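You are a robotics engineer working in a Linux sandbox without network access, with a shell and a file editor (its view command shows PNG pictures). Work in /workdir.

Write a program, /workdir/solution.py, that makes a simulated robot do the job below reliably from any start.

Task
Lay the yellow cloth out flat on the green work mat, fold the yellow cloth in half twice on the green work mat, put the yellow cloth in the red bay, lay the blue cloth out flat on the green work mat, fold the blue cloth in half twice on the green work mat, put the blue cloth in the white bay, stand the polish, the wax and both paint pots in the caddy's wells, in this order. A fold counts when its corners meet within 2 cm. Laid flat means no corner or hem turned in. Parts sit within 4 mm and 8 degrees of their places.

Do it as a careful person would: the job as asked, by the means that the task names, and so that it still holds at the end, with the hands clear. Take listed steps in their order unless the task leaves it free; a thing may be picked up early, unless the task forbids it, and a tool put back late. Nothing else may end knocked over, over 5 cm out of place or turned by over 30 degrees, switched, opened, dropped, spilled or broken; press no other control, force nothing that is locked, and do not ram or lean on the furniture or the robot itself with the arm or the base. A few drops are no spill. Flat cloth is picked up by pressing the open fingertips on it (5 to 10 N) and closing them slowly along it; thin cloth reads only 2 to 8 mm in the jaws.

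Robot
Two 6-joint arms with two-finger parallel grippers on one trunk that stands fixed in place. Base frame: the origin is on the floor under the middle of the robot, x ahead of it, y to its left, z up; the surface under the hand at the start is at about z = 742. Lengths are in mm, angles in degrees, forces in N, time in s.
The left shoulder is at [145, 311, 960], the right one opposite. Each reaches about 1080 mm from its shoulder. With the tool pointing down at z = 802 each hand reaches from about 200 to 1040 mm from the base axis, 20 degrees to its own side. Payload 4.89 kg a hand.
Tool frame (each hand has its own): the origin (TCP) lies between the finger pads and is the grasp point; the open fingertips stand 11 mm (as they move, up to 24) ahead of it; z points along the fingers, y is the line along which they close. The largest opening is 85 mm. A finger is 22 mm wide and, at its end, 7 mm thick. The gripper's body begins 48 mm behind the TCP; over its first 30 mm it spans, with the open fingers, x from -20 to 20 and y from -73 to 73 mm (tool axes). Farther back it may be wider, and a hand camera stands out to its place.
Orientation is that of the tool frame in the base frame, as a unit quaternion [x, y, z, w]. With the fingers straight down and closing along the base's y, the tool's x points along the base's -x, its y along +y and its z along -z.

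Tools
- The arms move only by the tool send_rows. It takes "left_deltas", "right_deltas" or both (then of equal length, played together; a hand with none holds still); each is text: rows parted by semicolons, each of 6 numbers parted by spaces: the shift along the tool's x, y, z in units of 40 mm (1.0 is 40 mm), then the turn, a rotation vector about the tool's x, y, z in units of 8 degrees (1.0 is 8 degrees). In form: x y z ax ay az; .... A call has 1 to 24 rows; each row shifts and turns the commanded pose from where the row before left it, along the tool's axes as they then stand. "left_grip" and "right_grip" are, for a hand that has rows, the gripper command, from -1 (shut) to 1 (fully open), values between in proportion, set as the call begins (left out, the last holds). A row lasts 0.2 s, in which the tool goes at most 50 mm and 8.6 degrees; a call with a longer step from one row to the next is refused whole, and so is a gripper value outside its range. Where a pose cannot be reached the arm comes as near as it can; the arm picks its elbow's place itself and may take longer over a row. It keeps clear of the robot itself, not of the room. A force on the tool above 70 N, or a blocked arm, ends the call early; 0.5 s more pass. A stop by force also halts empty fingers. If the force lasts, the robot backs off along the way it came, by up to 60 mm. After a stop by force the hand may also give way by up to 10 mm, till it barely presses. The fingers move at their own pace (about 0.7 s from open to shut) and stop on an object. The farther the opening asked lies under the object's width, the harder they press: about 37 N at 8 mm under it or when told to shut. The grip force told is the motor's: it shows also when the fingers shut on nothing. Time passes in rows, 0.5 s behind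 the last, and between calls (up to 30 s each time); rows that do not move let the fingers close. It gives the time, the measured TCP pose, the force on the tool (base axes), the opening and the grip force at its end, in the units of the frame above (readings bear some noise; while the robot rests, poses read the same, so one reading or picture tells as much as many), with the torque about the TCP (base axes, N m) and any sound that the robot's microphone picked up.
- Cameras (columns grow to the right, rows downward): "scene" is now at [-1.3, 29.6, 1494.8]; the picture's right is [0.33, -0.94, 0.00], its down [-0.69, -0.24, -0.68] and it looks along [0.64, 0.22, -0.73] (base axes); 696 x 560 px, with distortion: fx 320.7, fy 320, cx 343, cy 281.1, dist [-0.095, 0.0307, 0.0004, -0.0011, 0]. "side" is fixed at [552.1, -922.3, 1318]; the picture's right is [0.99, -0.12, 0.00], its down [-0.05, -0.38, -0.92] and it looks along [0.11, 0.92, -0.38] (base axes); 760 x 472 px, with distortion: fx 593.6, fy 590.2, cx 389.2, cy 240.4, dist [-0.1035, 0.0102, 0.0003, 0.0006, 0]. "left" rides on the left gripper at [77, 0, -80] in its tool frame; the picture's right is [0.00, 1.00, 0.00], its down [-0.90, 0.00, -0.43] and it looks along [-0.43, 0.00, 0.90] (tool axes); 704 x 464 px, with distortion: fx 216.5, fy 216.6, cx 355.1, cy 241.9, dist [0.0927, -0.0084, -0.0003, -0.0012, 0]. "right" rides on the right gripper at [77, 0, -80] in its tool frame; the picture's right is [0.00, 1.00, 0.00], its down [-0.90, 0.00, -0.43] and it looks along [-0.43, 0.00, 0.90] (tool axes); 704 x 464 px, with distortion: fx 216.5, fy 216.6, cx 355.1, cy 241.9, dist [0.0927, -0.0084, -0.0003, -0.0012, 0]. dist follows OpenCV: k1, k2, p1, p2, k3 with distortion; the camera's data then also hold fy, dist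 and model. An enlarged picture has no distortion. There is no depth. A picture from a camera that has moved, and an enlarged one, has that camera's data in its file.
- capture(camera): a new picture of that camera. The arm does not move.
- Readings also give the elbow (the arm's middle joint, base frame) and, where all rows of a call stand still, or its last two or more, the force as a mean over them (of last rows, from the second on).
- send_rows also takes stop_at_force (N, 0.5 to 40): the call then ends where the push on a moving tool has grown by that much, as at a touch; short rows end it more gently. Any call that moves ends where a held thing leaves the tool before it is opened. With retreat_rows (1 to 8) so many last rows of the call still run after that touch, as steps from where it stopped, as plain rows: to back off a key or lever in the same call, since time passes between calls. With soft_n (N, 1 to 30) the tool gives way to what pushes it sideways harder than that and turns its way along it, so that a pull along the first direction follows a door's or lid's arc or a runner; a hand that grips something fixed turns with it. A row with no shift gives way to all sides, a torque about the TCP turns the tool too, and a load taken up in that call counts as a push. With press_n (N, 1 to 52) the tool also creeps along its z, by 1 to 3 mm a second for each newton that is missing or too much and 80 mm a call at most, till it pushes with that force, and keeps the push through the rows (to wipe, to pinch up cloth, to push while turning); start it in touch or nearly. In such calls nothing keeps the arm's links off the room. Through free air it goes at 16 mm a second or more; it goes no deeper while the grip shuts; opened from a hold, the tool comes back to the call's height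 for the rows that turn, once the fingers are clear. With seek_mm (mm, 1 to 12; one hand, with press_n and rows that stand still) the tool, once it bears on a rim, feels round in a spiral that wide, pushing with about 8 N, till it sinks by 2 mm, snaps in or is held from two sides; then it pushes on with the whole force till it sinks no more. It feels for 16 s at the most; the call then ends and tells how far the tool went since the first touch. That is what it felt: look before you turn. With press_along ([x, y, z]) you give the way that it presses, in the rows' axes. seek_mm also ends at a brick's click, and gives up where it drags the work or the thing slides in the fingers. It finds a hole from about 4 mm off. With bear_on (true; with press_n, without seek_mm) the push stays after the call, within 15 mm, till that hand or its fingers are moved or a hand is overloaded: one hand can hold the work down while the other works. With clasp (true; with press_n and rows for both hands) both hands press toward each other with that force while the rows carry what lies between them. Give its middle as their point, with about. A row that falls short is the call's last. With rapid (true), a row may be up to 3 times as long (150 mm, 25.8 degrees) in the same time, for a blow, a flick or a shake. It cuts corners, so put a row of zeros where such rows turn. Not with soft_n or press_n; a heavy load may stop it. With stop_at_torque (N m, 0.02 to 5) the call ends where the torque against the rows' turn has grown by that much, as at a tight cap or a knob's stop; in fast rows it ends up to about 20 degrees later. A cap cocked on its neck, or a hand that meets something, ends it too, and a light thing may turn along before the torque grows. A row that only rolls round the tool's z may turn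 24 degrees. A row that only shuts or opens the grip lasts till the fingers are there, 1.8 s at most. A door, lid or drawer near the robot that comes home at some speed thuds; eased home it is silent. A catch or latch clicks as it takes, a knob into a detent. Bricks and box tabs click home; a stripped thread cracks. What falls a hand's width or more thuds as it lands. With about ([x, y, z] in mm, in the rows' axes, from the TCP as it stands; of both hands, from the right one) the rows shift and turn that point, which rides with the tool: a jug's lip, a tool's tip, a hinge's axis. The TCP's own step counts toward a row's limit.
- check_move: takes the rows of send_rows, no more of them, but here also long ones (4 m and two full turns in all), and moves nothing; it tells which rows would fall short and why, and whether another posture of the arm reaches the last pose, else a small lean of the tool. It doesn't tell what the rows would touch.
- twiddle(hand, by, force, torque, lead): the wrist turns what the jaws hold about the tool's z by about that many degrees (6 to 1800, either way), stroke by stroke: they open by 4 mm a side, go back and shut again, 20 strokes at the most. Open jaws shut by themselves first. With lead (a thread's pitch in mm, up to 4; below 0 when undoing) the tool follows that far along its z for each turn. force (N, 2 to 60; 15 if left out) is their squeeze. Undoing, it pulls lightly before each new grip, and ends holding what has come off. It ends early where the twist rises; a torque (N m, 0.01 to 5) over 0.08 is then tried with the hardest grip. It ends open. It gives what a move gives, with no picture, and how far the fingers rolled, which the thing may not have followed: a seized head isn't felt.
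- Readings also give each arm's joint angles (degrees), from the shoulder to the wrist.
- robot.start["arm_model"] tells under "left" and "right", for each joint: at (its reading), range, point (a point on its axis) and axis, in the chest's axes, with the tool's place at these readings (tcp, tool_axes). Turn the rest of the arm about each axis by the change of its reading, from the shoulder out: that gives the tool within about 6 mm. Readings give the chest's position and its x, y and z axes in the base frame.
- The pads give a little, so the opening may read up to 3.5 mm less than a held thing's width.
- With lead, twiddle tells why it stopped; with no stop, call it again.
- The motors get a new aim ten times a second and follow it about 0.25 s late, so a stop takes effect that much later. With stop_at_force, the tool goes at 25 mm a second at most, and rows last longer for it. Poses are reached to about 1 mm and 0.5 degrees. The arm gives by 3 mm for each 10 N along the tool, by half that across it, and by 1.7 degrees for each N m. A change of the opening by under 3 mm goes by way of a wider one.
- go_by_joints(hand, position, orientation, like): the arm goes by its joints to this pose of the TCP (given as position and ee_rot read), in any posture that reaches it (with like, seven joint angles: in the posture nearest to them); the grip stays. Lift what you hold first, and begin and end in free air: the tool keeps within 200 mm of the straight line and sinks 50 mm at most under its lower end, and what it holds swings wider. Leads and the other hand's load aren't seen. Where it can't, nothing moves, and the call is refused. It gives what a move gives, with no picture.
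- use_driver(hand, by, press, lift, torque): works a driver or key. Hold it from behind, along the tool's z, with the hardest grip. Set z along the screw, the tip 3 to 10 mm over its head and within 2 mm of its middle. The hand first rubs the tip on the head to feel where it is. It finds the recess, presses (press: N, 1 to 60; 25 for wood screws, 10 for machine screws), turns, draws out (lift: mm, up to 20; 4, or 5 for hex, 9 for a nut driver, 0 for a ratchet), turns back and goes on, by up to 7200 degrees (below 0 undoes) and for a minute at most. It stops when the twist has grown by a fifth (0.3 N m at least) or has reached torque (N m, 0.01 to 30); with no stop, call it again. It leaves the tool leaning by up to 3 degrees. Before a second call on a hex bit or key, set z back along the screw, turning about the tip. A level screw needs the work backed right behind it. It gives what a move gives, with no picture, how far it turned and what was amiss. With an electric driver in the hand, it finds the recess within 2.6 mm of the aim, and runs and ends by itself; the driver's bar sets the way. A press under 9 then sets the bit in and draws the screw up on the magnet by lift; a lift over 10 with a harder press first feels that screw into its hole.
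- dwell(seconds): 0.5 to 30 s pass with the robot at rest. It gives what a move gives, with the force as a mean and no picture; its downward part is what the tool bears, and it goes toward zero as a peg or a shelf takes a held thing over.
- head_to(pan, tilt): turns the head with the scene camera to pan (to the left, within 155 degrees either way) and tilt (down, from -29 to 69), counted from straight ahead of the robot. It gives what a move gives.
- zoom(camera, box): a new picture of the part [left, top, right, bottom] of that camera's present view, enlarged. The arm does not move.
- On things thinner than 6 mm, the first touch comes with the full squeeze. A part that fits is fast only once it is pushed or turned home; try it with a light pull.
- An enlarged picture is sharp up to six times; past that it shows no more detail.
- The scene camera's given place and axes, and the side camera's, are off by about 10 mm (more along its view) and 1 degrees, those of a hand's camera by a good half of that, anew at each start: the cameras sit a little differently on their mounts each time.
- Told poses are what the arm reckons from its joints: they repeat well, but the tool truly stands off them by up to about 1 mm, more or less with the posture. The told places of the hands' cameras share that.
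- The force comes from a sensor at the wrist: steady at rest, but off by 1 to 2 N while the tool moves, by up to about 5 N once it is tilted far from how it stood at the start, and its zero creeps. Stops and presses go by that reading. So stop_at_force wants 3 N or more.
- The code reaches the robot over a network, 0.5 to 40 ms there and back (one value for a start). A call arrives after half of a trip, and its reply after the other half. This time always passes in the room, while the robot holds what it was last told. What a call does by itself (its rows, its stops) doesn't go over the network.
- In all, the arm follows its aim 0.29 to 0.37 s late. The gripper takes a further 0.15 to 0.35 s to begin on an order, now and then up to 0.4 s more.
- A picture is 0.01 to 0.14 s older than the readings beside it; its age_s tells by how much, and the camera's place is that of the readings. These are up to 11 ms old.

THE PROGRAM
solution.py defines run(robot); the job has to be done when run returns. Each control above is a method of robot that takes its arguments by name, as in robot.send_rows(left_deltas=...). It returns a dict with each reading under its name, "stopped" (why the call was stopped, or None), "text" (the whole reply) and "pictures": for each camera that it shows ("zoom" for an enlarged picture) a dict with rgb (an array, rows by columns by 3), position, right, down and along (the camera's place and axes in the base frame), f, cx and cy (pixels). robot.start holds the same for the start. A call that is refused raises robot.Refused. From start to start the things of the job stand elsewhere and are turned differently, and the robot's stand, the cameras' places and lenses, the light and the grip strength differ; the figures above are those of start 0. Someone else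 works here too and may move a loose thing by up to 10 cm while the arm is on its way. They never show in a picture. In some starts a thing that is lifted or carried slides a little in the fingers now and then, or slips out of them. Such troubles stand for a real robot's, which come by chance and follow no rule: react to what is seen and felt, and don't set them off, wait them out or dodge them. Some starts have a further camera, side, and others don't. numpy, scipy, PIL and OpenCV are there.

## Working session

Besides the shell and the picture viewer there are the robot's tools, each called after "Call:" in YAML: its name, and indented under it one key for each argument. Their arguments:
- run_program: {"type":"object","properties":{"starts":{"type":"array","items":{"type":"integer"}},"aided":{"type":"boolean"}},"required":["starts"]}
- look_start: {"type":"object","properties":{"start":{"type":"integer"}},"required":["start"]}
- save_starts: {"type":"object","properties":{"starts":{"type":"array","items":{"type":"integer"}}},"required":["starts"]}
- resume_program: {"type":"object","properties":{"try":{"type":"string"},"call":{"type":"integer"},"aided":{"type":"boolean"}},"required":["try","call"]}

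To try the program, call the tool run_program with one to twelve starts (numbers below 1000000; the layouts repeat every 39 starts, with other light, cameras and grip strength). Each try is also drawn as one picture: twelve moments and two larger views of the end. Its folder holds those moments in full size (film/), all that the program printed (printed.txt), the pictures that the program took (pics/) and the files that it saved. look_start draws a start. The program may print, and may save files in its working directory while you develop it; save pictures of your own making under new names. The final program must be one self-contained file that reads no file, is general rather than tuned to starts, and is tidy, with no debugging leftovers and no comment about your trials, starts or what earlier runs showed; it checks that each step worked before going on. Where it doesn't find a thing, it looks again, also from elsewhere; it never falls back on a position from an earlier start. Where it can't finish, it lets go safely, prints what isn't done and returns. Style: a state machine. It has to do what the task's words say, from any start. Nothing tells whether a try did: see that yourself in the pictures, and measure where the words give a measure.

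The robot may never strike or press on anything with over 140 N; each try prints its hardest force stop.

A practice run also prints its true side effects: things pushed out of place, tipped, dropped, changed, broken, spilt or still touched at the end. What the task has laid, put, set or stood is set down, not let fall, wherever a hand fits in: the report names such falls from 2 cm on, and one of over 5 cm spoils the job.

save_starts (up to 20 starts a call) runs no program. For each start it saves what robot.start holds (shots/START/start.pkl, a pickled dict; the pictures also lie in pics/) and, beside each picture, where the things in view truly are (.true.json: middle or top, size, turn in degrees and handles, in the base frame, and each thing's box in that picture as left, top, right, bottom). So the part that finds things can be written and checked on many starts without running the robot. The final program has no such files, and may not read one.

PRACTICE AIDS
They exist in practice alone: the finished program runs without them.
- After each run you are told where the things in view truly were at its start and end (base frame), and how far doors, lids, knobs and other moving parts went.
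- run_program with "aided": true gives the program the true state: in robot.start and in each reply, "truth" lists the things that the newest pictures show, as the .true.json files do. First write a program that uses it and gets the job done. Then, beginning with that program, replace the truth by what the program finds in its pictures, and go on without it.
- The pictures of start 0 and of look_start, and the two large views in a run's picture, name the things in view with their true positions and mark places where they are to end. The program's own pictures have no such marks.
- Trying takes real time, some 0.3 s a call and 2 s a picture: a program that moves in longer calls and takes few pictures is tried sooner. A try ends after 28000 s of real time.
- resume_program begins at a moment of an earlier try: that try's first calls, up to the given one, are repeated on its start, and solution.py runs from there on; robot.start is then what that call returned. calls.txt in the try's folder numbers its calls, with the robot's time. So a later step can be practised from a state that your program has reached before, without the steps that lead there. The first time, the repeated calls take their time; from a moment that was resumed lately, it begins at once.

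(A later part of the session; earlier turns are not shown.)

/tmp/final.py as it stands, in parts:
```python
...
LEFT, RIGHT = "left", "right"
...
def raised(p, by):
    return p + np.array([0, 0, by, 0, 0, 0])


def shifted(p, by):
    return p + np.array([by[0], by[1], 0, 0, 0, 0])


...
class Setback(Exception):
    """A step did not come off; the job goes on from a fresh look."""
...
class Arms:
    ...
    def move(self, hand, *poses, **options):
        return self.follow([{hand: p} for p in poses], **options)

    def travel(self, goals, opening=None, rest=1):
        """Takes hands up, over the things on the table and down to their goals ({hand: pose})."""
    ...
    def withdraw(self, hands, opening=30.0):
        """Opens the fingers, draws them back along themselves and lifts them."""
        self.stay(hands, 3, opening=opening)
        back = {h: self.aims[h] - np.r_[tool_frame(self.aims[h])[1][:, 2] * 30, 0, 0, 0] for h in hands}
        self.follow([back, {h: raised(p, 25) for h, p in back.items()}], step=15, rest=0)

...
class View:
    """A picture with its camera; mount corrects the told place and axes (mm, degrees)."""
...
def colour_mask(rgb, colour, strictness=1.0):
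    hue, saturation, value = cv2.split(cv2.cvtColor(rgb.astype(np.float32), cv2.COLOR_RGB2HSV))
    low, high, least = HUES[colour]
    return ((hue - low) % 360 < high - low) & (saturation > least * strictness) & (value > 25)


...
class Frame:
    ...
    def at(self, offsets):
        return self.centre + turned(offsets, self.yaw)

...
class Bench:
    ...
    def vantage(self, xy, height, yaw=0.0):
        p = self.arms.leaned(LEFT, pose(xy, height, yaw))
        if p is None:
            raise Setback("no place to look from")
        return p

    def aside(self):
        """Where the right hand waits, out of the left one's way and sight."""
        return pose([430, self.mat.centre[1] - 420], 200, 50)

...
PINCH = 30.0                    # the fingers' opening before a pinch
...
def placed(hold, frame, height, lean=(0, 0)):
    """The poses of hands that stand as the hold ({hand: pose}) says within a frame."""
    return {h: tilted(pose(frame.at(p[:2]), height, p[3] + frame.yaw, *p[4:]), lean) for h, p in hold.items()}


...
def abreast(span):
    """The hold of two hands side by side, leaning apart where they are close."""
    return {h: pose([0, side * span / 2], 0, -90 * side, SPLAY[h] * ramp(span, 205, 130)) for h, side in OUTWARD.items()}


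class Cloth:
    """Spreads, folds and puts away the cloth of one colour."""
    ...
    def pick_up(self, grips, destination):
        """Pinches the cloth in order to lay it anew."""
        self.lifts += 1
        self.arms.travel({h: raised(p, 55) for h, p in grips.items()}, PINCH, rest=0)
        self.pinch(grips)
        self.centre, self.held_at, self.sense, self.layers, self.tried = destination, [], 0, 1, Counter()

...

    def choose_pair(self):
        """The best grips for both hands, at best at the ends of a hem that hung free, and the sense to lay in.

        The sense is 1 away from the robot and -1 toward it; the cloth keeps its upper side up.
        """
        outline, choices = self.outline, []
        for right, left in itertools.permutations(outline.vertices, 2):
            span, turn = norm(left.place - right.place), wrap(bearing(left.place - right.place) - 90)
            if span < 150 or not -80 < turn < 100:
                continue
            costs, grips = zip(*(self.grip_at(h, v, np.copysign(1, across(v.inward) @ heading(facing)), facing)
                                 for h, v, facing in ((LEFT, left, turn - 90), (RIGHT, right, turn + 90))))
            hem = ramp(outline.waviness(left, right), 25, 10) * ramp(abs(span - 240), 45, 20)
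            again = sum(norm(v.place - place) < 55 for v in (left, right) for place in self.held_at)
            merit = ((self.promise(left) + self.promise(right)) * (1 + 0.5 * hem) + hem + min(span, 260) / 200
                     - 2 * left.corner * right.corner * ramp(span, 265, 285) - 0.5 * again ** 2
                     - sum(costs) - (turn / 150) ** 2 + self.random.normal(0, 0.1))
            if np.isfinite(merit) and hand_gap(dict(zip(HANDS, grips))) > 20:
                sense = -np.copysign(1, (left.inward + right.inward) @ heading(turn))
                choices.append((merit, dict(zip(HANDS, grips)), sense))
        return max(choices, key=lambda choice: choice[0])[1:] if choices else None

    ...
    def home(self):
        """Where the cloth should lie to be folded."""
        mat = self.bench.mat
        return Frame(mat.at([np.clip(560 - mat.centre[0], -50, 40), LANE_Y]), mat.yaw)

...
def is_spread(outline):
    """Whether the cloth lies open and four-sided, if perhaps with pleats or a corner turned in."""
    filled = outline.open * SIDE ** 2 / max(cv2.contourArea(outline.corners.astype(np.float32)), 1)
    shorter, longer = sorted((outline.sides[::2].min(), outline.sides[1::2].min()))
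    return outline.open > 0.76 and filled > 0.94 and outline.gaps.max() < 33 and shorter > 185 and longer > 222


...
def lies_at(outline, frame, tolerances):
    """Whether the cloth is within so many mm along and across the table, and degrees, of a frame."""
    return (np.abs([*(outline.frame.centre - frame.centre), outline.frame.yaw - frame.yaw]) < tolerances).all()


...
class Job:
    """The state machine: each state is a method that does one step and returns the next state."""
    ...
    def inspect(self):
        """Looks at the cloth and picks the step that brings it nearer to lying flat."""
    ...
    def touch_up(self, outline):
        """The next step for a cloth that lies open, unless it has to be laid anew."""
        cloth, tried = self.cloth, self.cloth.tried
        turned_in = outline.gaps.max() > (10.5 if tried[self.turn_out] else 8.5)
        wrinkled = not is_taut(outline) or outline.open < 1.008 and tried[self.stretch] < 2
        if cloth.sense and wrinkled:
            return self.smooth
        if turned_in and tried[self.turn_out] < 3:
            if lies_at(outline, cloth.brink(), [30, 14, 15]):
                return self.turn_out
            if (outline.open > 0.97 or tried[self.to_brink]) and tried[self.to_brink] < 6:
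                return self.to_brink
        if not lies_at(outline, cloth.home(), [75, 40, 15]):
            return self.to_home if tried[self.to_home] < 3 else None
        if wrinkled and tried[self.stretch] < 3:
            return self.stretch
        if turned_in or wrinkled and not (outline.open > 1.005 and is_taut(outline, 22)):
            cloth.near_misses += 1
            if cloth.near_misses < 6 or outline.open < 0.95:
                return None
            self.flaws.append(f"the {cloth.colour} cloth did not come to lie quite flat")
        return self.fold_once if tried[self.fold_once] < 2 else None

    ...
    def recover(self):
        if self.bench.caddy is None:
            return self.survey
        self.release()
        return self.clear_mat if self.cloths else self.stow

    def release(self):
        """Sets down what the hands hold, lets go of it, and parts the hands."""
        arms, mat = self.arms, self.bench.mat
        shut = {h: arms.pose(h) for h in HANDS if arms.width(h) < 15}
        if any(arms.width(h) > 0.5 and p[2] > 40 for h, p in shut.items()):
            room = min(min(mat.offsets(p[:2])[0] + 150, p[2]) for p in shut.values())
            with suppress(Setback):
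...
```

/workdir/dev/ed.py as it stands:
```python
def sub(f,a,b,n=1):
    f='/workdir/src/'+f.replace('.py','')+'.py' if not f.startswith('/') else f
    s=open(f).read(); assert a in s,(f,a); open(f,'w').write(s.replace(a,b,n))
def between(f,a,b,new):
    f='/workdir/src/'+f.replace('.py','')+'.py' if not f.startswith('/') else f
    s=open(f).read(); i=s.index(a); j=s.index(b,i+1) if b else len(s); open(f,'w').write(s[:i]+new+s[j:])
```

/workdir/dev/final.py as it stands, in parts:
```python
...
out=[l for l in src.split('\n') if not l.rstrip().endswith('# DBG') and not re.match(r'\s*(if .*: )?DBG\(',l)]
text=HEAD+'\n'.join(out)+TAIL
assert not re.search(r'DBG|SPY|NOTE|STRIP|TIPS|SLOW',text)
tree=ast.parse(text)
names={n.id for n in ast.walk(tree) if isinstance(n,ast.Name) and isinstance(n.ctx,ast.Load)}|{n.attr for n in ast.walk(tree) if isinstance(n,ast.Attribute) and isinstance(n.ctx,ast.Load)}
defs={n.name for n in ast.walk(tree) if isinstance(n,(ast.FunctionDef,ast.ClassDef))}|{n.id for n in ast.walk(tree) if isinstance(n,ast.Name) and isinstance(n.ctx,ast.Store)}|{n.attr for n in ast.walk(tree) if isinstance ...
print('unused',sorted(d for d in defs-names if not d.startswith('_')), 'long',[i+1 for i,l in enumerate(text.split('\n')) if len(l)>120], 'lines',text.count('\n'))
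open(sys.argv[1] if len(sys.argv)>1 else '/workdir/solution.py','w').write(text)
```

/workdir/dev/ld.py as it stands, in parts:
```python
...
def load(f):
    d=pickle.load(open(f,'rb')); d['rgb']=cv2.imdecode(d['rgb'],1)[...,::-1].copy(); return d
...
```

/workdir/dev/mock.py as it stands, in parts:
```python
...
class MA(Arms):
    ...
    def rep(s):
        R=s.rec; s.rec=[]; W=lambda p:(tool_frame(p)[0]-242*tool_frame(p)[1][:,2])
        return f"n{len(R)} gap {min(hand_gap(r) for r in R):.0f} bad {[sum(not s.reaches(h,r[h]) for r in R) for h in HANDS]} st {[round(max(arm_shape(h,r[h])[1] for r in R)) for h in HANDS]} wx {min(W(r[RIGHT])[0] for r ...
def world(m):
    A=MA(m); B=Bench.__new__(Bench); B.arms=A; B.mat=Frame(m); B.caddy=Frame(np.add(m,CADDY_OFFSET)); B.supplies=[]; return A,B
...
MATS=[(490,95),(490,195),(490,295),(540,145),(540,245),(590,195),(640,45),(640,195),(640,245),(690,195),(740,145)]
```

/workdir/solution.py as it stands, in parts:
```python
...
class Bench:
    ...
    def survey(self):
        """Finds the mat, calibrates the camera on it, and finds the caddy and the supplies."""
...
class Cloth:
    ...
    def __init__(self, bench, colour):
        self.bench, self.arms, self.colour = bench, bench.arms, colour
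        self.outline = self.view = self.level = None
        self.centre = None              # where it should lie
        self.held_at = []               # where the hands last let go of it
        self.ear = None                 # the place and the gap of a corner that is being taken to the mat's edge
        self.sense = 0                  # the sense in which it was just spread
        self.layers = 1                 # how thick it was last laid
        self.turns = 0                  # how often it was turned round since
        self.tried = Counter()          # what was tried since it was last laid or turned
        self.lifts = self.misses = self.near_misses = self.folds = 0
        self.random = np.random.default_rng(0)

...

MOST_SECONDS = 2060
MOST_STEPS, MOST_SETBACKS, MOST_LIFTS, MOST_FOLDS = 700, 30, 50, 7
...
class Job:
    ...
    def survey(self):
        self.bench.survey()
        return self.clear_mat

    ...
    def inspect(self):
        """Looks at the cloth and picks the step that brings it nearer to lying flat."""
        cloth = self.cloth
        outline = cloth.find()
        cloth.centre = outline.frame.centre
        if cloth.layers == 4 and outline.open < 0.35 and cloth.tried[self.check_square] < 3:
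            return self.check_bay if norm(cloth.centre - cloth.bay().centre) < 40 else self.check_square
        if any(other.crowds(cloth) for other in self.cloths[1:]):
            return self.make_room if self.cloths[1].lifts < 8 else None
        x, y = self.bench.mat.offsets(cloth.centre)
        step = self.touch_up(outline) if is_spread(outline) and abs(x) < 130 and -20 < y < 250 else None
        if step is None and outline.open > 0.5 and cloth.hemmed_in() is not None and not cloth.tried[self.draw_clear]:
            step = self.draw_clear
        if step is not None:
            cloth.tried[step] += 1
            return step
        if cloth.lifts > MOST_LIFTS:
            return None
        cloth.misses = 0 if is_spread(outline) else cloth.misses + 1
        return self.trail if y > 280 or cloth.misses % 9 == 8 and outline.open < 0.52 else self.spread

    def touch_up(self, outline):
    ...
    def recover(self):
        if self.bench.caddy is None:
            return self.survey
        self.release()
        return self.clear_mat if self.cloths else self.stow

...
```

View /tmp/s4.png

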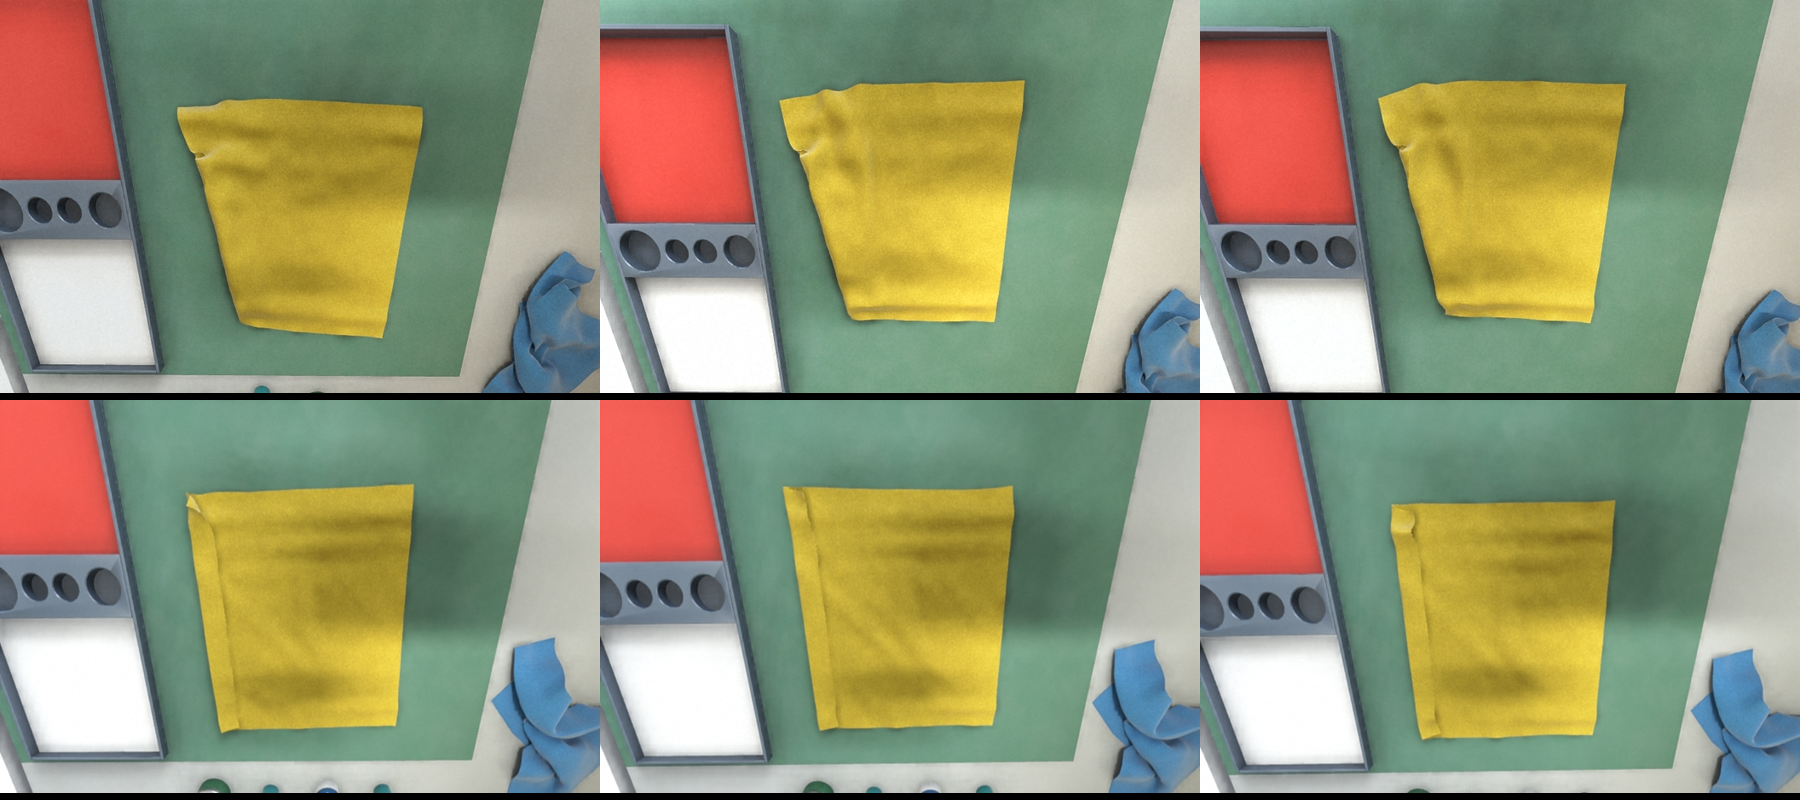

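```bash
cd /workdir; cat > /tmp/e9.py <<'E'
exec(open('/workdir/dev/ed.py').read())
sub('g_job','MOST_SECONDS = 2060','MOST_SECONDS = 6000')
sub('g_job','''        cloth.misses = 0 if is_spread(outline) else cloth.misses + 1
        return self.trail if y > 280 or cloth.misses % 9 == 8 and outline.open < 0.52 else self.spread
''','''        return self.trail if y > 280 else self.lay_anew(outline)

    def lay_anew(self, outline):
        """The step that lays the cloth again. A side hem that is turned in stays so while the hands
        hold its end, so the cloth is turned round, and at last hung by one point, if spreading is of no use."""
        cloth = self.cloth
        cloth.misses = 0 if is_spread(outline) else cloth.misses + 1
        cloth.repeats = cloth.repeats + 1 if outline.open > 0.62 else 0
        if cloth.repeats % 10 == 9 or cloth.misses % 9 == 8 and outline.open < 0.52:
            return self.trail
        if cloth.repeats % 10 in (3, 6) and lies_at(outline, cloth.home(), [110, 60, 25]):
            return self.turn_round
        return self.spread
''')
sub('g_job','cloth.near_misses < 6','cloth.near_misses < 12')
sub('g_job','''        self.release()
        return self.clear_mat if self.cloths else self.stow
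''','''        self.release()
        if not self.cloths:
            return self.stow
        return self.shed if self.cloth.lifts and self.cloth.clings() else self.clear_mat

    def shed(self):
        self.cloth.shed()
        return self.recover
''')
sub('f_cloth','self.lifts = self.misses = self.near_misses = self.folds = 0','self.lifts = self.misses = self.near_misses = self.repeats = self.folds = 0')
sub('f_cloth','''    def choose_pair(self):''','''    def clings(self):
        """Whether the cloth hangs on the open left hand: then it stays by the fingertips as the hand moves."""
        bench, seen = self.bench, []
        for y in (130, -50):
            self.arms.travel({LEFT: bench.vantage(self.home().at([-40, y]), 340), RIGHT: bench.aside()}, 85, rest=6)
            view = bench.eye.whole()
            column, row = view.centre.astype(int)
            seen.append(colour_mask(view.rgb[row - 40:row + 70, column - 130:column + 130], self.colour))
        return (seen[0] & seen[1]).sum() > max(0.6 * (seen[0] | seen[1]).sum(), 1500)

    def shed(self):
        """Lays a cloth that clings to the left hand on the mat, pinches it with the right, and draws the left off."""
        arms, hold = self.arms, placed(abreast(150), self.home(), 0)
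        arms.move(LEFT, raised(shifted(hold[LEFT], [0, -125]), 200), raised(hold[LEFT], 20), step=20, opening=PINCH)
        self.pick_up({RIGHT: hold[RIGHT]}, self.home().centre)
        held = arms.move(LEFT, raised(shifted(hold[LEFT], [0, 120]), 220), step=5, stop_at_force=30)
        arms.withdraw([RIGHT])
        if held:
            raise Setback(f"the {self.colour} cloth does not come off the fingers")

    def choose_pair(self):''')
E
python3 /tmp/e9.py && python3 dev/final.py; diff /tmp/solution_103.py solution.py | grep -c '^[<>]'; awk 'length>120' solution.py
cat > /tmp/t9.py <<'E'
exec(open('/workdir/dev/mock.py').read())
keep=dict(globals()); exec(open('/workdir/solution.py').read())
for k in ('Arms','Bench','Setback','Slipped'): globals()[k]=keep[k]
import glob, json
from PIL import Image
def pic(p):
    d=json.load(open(p[:-4]+'.json')); d={k:np.array(v) if isinstance(v,list) else v for k,v in d.items()}; d['rgb']=np.array(Image.open(p).convert('RGB')); return d
def mk(m):
    A,B=world(m); B.check_caddy=lambda:None
    J=Job.__new__(Job); J.arms=A; J.bench=B; J.flaws=[]; J.cloths=[Cloth(B,'yellow')]
    class E:
        def enlarged(e,*a): return e.v
        def whole(e): return e.l.pop(0)
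    B.eye=E(); return J
for m in MATS:
    J=mk(m); J.cloths=[Cloth(J.bench,'blue')]; r='/workdir/runs/103_start2026/pics/'
    J.bench.eye.l=[View(pic(r+n)) for n in ('182_left.png','182_left.png')]
    a=J.cloth.clings(); c=J.arms.rep(); J.cloth.shed(); print(m,a,c,'|',J.arms.rep())
for s,m in ((2025,(540,145)),(2020,(540,195))):
    f=sorted(glob.glob(f'/workdir/runs/103_start{s}/pics/*_zoom.png'),key=lambda p:int(p.split('/')[-1].split('_')[0]))[8:]
    J=mk(m); J.cloth.centre=J.cloth.home().centre; J.bench.eye.v=View(pic(f[39])); out=[]
    for i in range(16):
        n=J.inspect(); J.arms.rep(); out.append(n.__name__)
        if n.__name__=='spread': J.cloth.tried=Counter(); continue
        n(); out.append('' if n.__name__=='stretch' else J.arms.rep())
    print(s,round(J.cloth.outline.open,2),[o for o in out if o])
E
timeout 100 python3 /tmp/t9.py
```

```text
unused [] long [] lines 1866
47
(490, 95) False n19 gap 328 bad [0, 0] st [560, 358] wx 430 | n118 gap 74 bad [0, 0] st [551, 545] wx 430
(490, 195) False n19 gap 328 bad [0, 0] st [524, 386] wx 430 | n118 gap 74 bad [0, 0] st [515, 616] wx 430
(490, 295) False n19 gap 328 bad [0, 0] st [503, 432] wx 430 | n118 gap 74 bad [0, 0] st [493, 694] wx 430
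(540, 145) False n19 gap 333 bad [0, 0] st [560, 370] wx 430 | n119 gap 74 bad [0, 0] st [551, 601] wx 430
(540, 245) False n19 gap 333 bad [0, 0] st [532, 407] wx 430 | n119 gap 74 bad [0, 0] st [522, 673] wx 430
(590, 195) False n20 gap 333 bad [0, 0] st [544, 386] wx 430 | n119 gap 74 bad [0, 0] st [535, 636] wx 430
(640, 45) False n20 gap 340 bad [0, 0] st [620, 351] wx 430 | n119 gap 74 bad [0, 0] st [612, 560] wx 430
(640, 195) False n20 gap 340 bad [0, 0] st [575, 386] wx 430 | n119 gap 74 bad [0, 0] st [555, 657] wx 430
(640, 245) False n20 gap 340 bad [0, 0] st [570, 407] wx 430 | n119 gap 74 bad [0, 0] st [543, 693] wx 430
(690, 195) False n20 gap 355 bad [0, 0] st [615, 386] wx 430 | n119 gap 74 bad [0, 0] st [592, 693] wx 430
(740, 145) False n20 gap 373 bad [0, 0] st [665, 370] wx 430 | n120 gap 74 bad [0, 0] st [645, 699] wx 430
2025 0.93 ['stretch', 'spread', 'stretch', 'spread', 'stretch', 'turn_round', 'n60 gap 22 bad [0, 0] st [599, 727] wx 450', 'stretch', 'spread', 'stretch', 'spread', 'stretch', 'turn_round', 'n60 gap 22 bad [0, 0] st [599, 727] wx 450', 'stretch', 'spread', 'stretch', 'spread']
2020 0.86 ['stretch', 'spread', 'stretch', 'spread', 'stretch', 'turn_round', 'n63 gap 14 bad [0, 0] st [537, 705] wx 446', 'stretch', 'spread', 'stretch', 'spread', 'stretch', 'turn_round', 'n63 gap 14 bad [0, 0] st [537, 705] wx 446', 'stretch', 'spread', 'stretch', 'spread']
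```

```bash
cd /workdir; cp solution.py /tmp/solution_final.py; cat >> solution.py <<'E'


def run(robot):
    job = Job(robot)
    job.survey()
    job.cloth.lifts = 1
    print("recover ->", job.recover().__name__, job.arms.readings["time_s"])
    try:
        job.shed()
    except (Setback, robot.Refused) as trouble:
        print("shed:", trouble)
    print("recover ->", job.recover().__name__, job.arms.readings["time_s"])
E
head -3 runs/103_start2027/calls.txt
```

```text
1 0.1 s capture
2 0.1 s capture
3 3.3 s send_rows
```

Call:
resume_program:
  try: "runs/103_start2027"
  call: 1

```text
start 2027: the program ran to its end; ended at 73 s after 42 calls; force stops 0; side effects: none; picture: runs/104_start2027/film.png
truly, at the start (base frame, mm): yellow cloth middle [463.0, 583.0, 757.0], its own corners [[374.0, 619.0, 749.0], [429.0, 568.0, 741.0], [510.0, 502.0, 741.0], [567.0, 645.0, 743.0]], 29% lying open; green work mat top [540.0, 145.0, 742.0], turned -90.0 degrees; red bay top [439.0, -47.0, 746.0], turned -90.0 degrees; blue cloth middle [658.0, 568.0, 753.0], its own corners [[561.0, 586.0, 741.0], [629.0, 536.0, 741.0], [771.0, 506.0, 741.0], [661.0, 667.0, 741.0]], 33% lying open; white bay top [667.0, -47.0, 746.0], turned -90.0 degrees; polish bottle middle [715.0, 213.0, 786.0], turned -172.0 degrees; wax tin middle [629.0, 356.0, 760.0], turned 41.0 degrees; paint pot middle [755.0, 331.0, 762.0], turned 33.0 degrees; paint pot middle [728.0, 401.0, 762.0], turned 134.0 degrees; polishing caddy middle [553.0, -47.0, 752.0], turned -90.0 degrees; instruction sheet middle [435.0, -300.0, 750.0], its own corners [[323.0, -237.0, 750.0], [338.0, -385.0, 750.0], [547.0, -363.0, 750.0], [532.0, -216.0, 750.0]], 100% lying open
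truly, at the end (base frame, mm): yellow cloth middle [463.0, 583.0, 757.0], its own corners [[374.0, 619.0, 749.0], [429.0, 568.0, 741.0], [510.0, 502.0, 741.0], [567.0, 645.0, 743.0]], 29% lying open; green work mat top [540.0, 145.0, 742.0], turned -90.0 degrees; red bay top [439.0, -47.0, 746.0], turned -90.0 degrees; blue cloth middle [658.0, 568.0, 753.0], its own corners [[561.0, 586.0, 741.0], [629.0, 536.0, 741.0], [771.0, 506.0, 741.0], [661.0, 667.0, 741.0]], 33% lying open; white bay top [667.0, -47.0, 746.0], turned -90.0 degrees; polish bottle middle [715.0, 213.0, 786.0], turned -172.0 degrees; wax tin middle [629.0, 356.0, 760.0], turned 41.0 degrees; paint pot middle [755.0, 331.0, 762.0], turned 33.0 degrees; paint pot middle [728.0, 401.0, 762.0], turned 134.0 degrees; instruction sheet middle [435.0, -300.0, 750.0], its own corners [[323.0, -237.0, 750.0], [338.0, -385.0, 750.0], [547.0, -363.0, 750.0], [532.0, -216.0, 750.0]], 100% lying open; parts scale tare button middle [629.0, -455.0, 769.0], slid to -0.0 (shut 0.0, open 2.0); polishing caddy middle [553.0, -47.0, 752.0], turned -90.0 degrees; parts scale middle [715.0, -400.0, 759.0], turned -90.0 degrees; art brush middle [700.0, -542.0, 755.0], turned -1.0 degrees
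truly, parts that move: parts scale tare button slides from 0 (shut) to 2 (open) mm: -0 at the start, -0 to -0 on the way, -0 at the end
recover -> clear_mat 24.8
shed: the fingers missed the cloth
recover -> clear_mat 72.9
```

```bash
cd /workdir; cp /tmp/solution_final.py solution.py; tail -3 solution.py
```

```text
def run(robot):
    Job(robot).run()
```

```bash
cd /workdir; python3 dev/final.py; cmp solution.py /tmp/solution_final.py && echo same; timeout 100 python3 /tmp/t8.py | tail -12; grep -nE "DBG|open\(|pickle|truth|imwrite|trial|start [0-9]" solution.py; grep -n "print(\|^MOST_\|^def run" solution.py
```

```text
unused [] long [] lines 1866
same
   635 put_away -> check_bay skew 1 0.0 
   659 check_bay -> trail skew -7 0.8 
2009
   128 inspect -> fold_once skew -14 0.2 
   132 fold_once -> fold_twice skew -14 0.1 
   151 fold_twice -> check_square skew -13 0.9 
   164 check_square -> put_away skew 2 0.9 
   164 put_away -> check_bay skew 2 0.0 
   188 check_bay -> inspect skew  0.9 
   74 inspect -> make_room skew 47 0.3 
   76 make_room -> inspect skew 47 0.2 n96 gap 76 bad [0, 0] st [617, 675] wx 430
{'left': array([569.7, 402.7,   0. , -96. ,   7.7,   0. ]), 'right': array([552.3, 237.3,   0. ,  84. ,  12.9,   0. ])} {'left': array([570.1, 406.7,  72.7, -96. ,   7.7,   0. ]), 'right': array([534.2,  65.3,  72.2,  84. ,  12.9,   0. ])}
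1579:MOST_SECONDS = 6000
1580:MOST_STEPS, MOST_SETBACKS, MOST_LIFTS, MOST_FOLDS = 700, 30, 50, 7
1635:                print(f"Setback in {state.__name__}: {trouble}")
1862:        print("Not done: " + "; ".join(dict.fromkeys(self.flaws)) if self.flaws else "Done.")
1865:def run(robot):
```

View /workdir/runs/103_start2043/film.png

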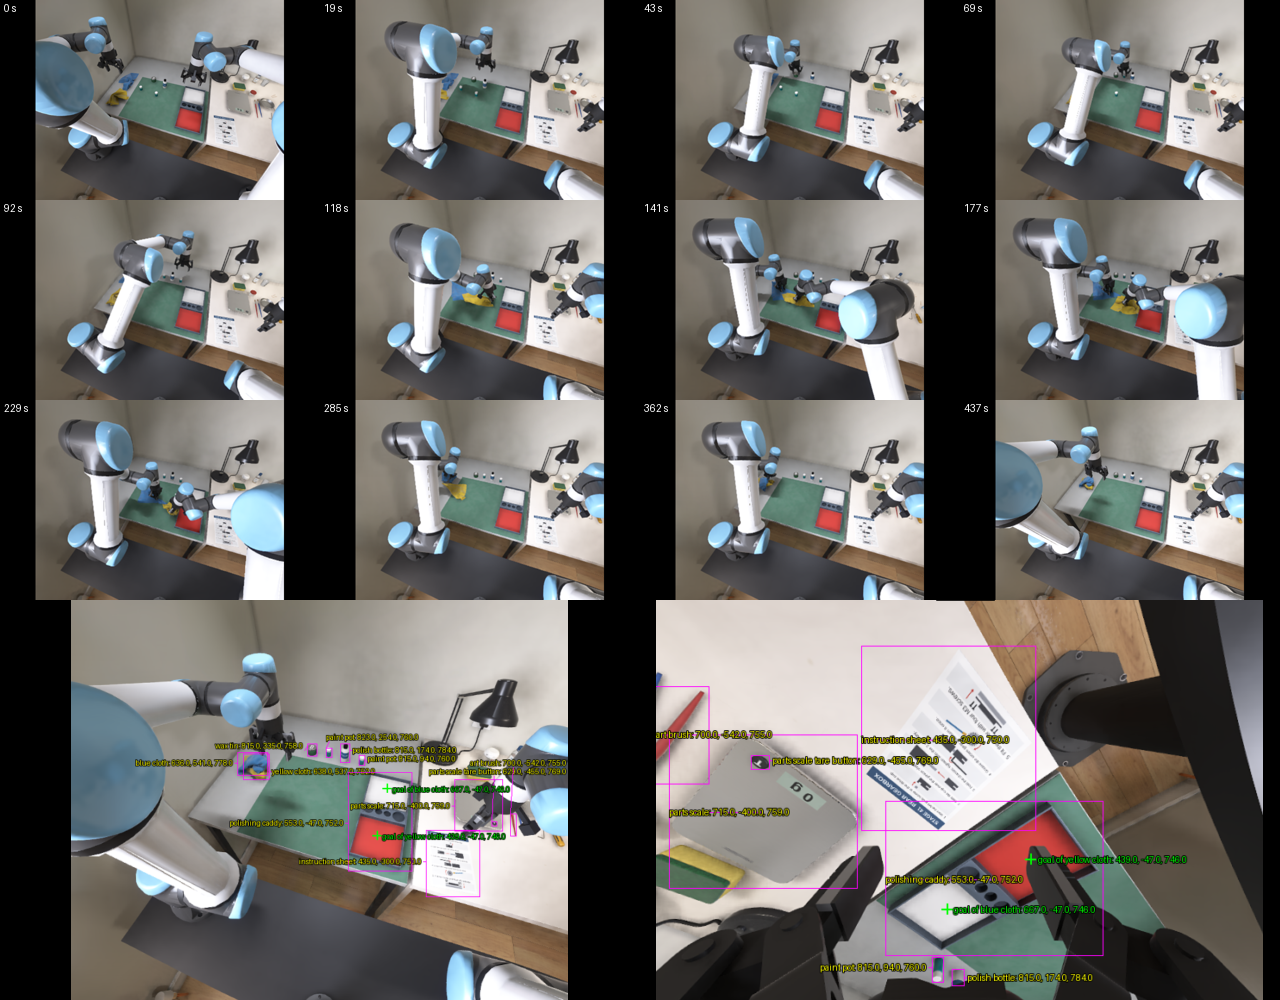

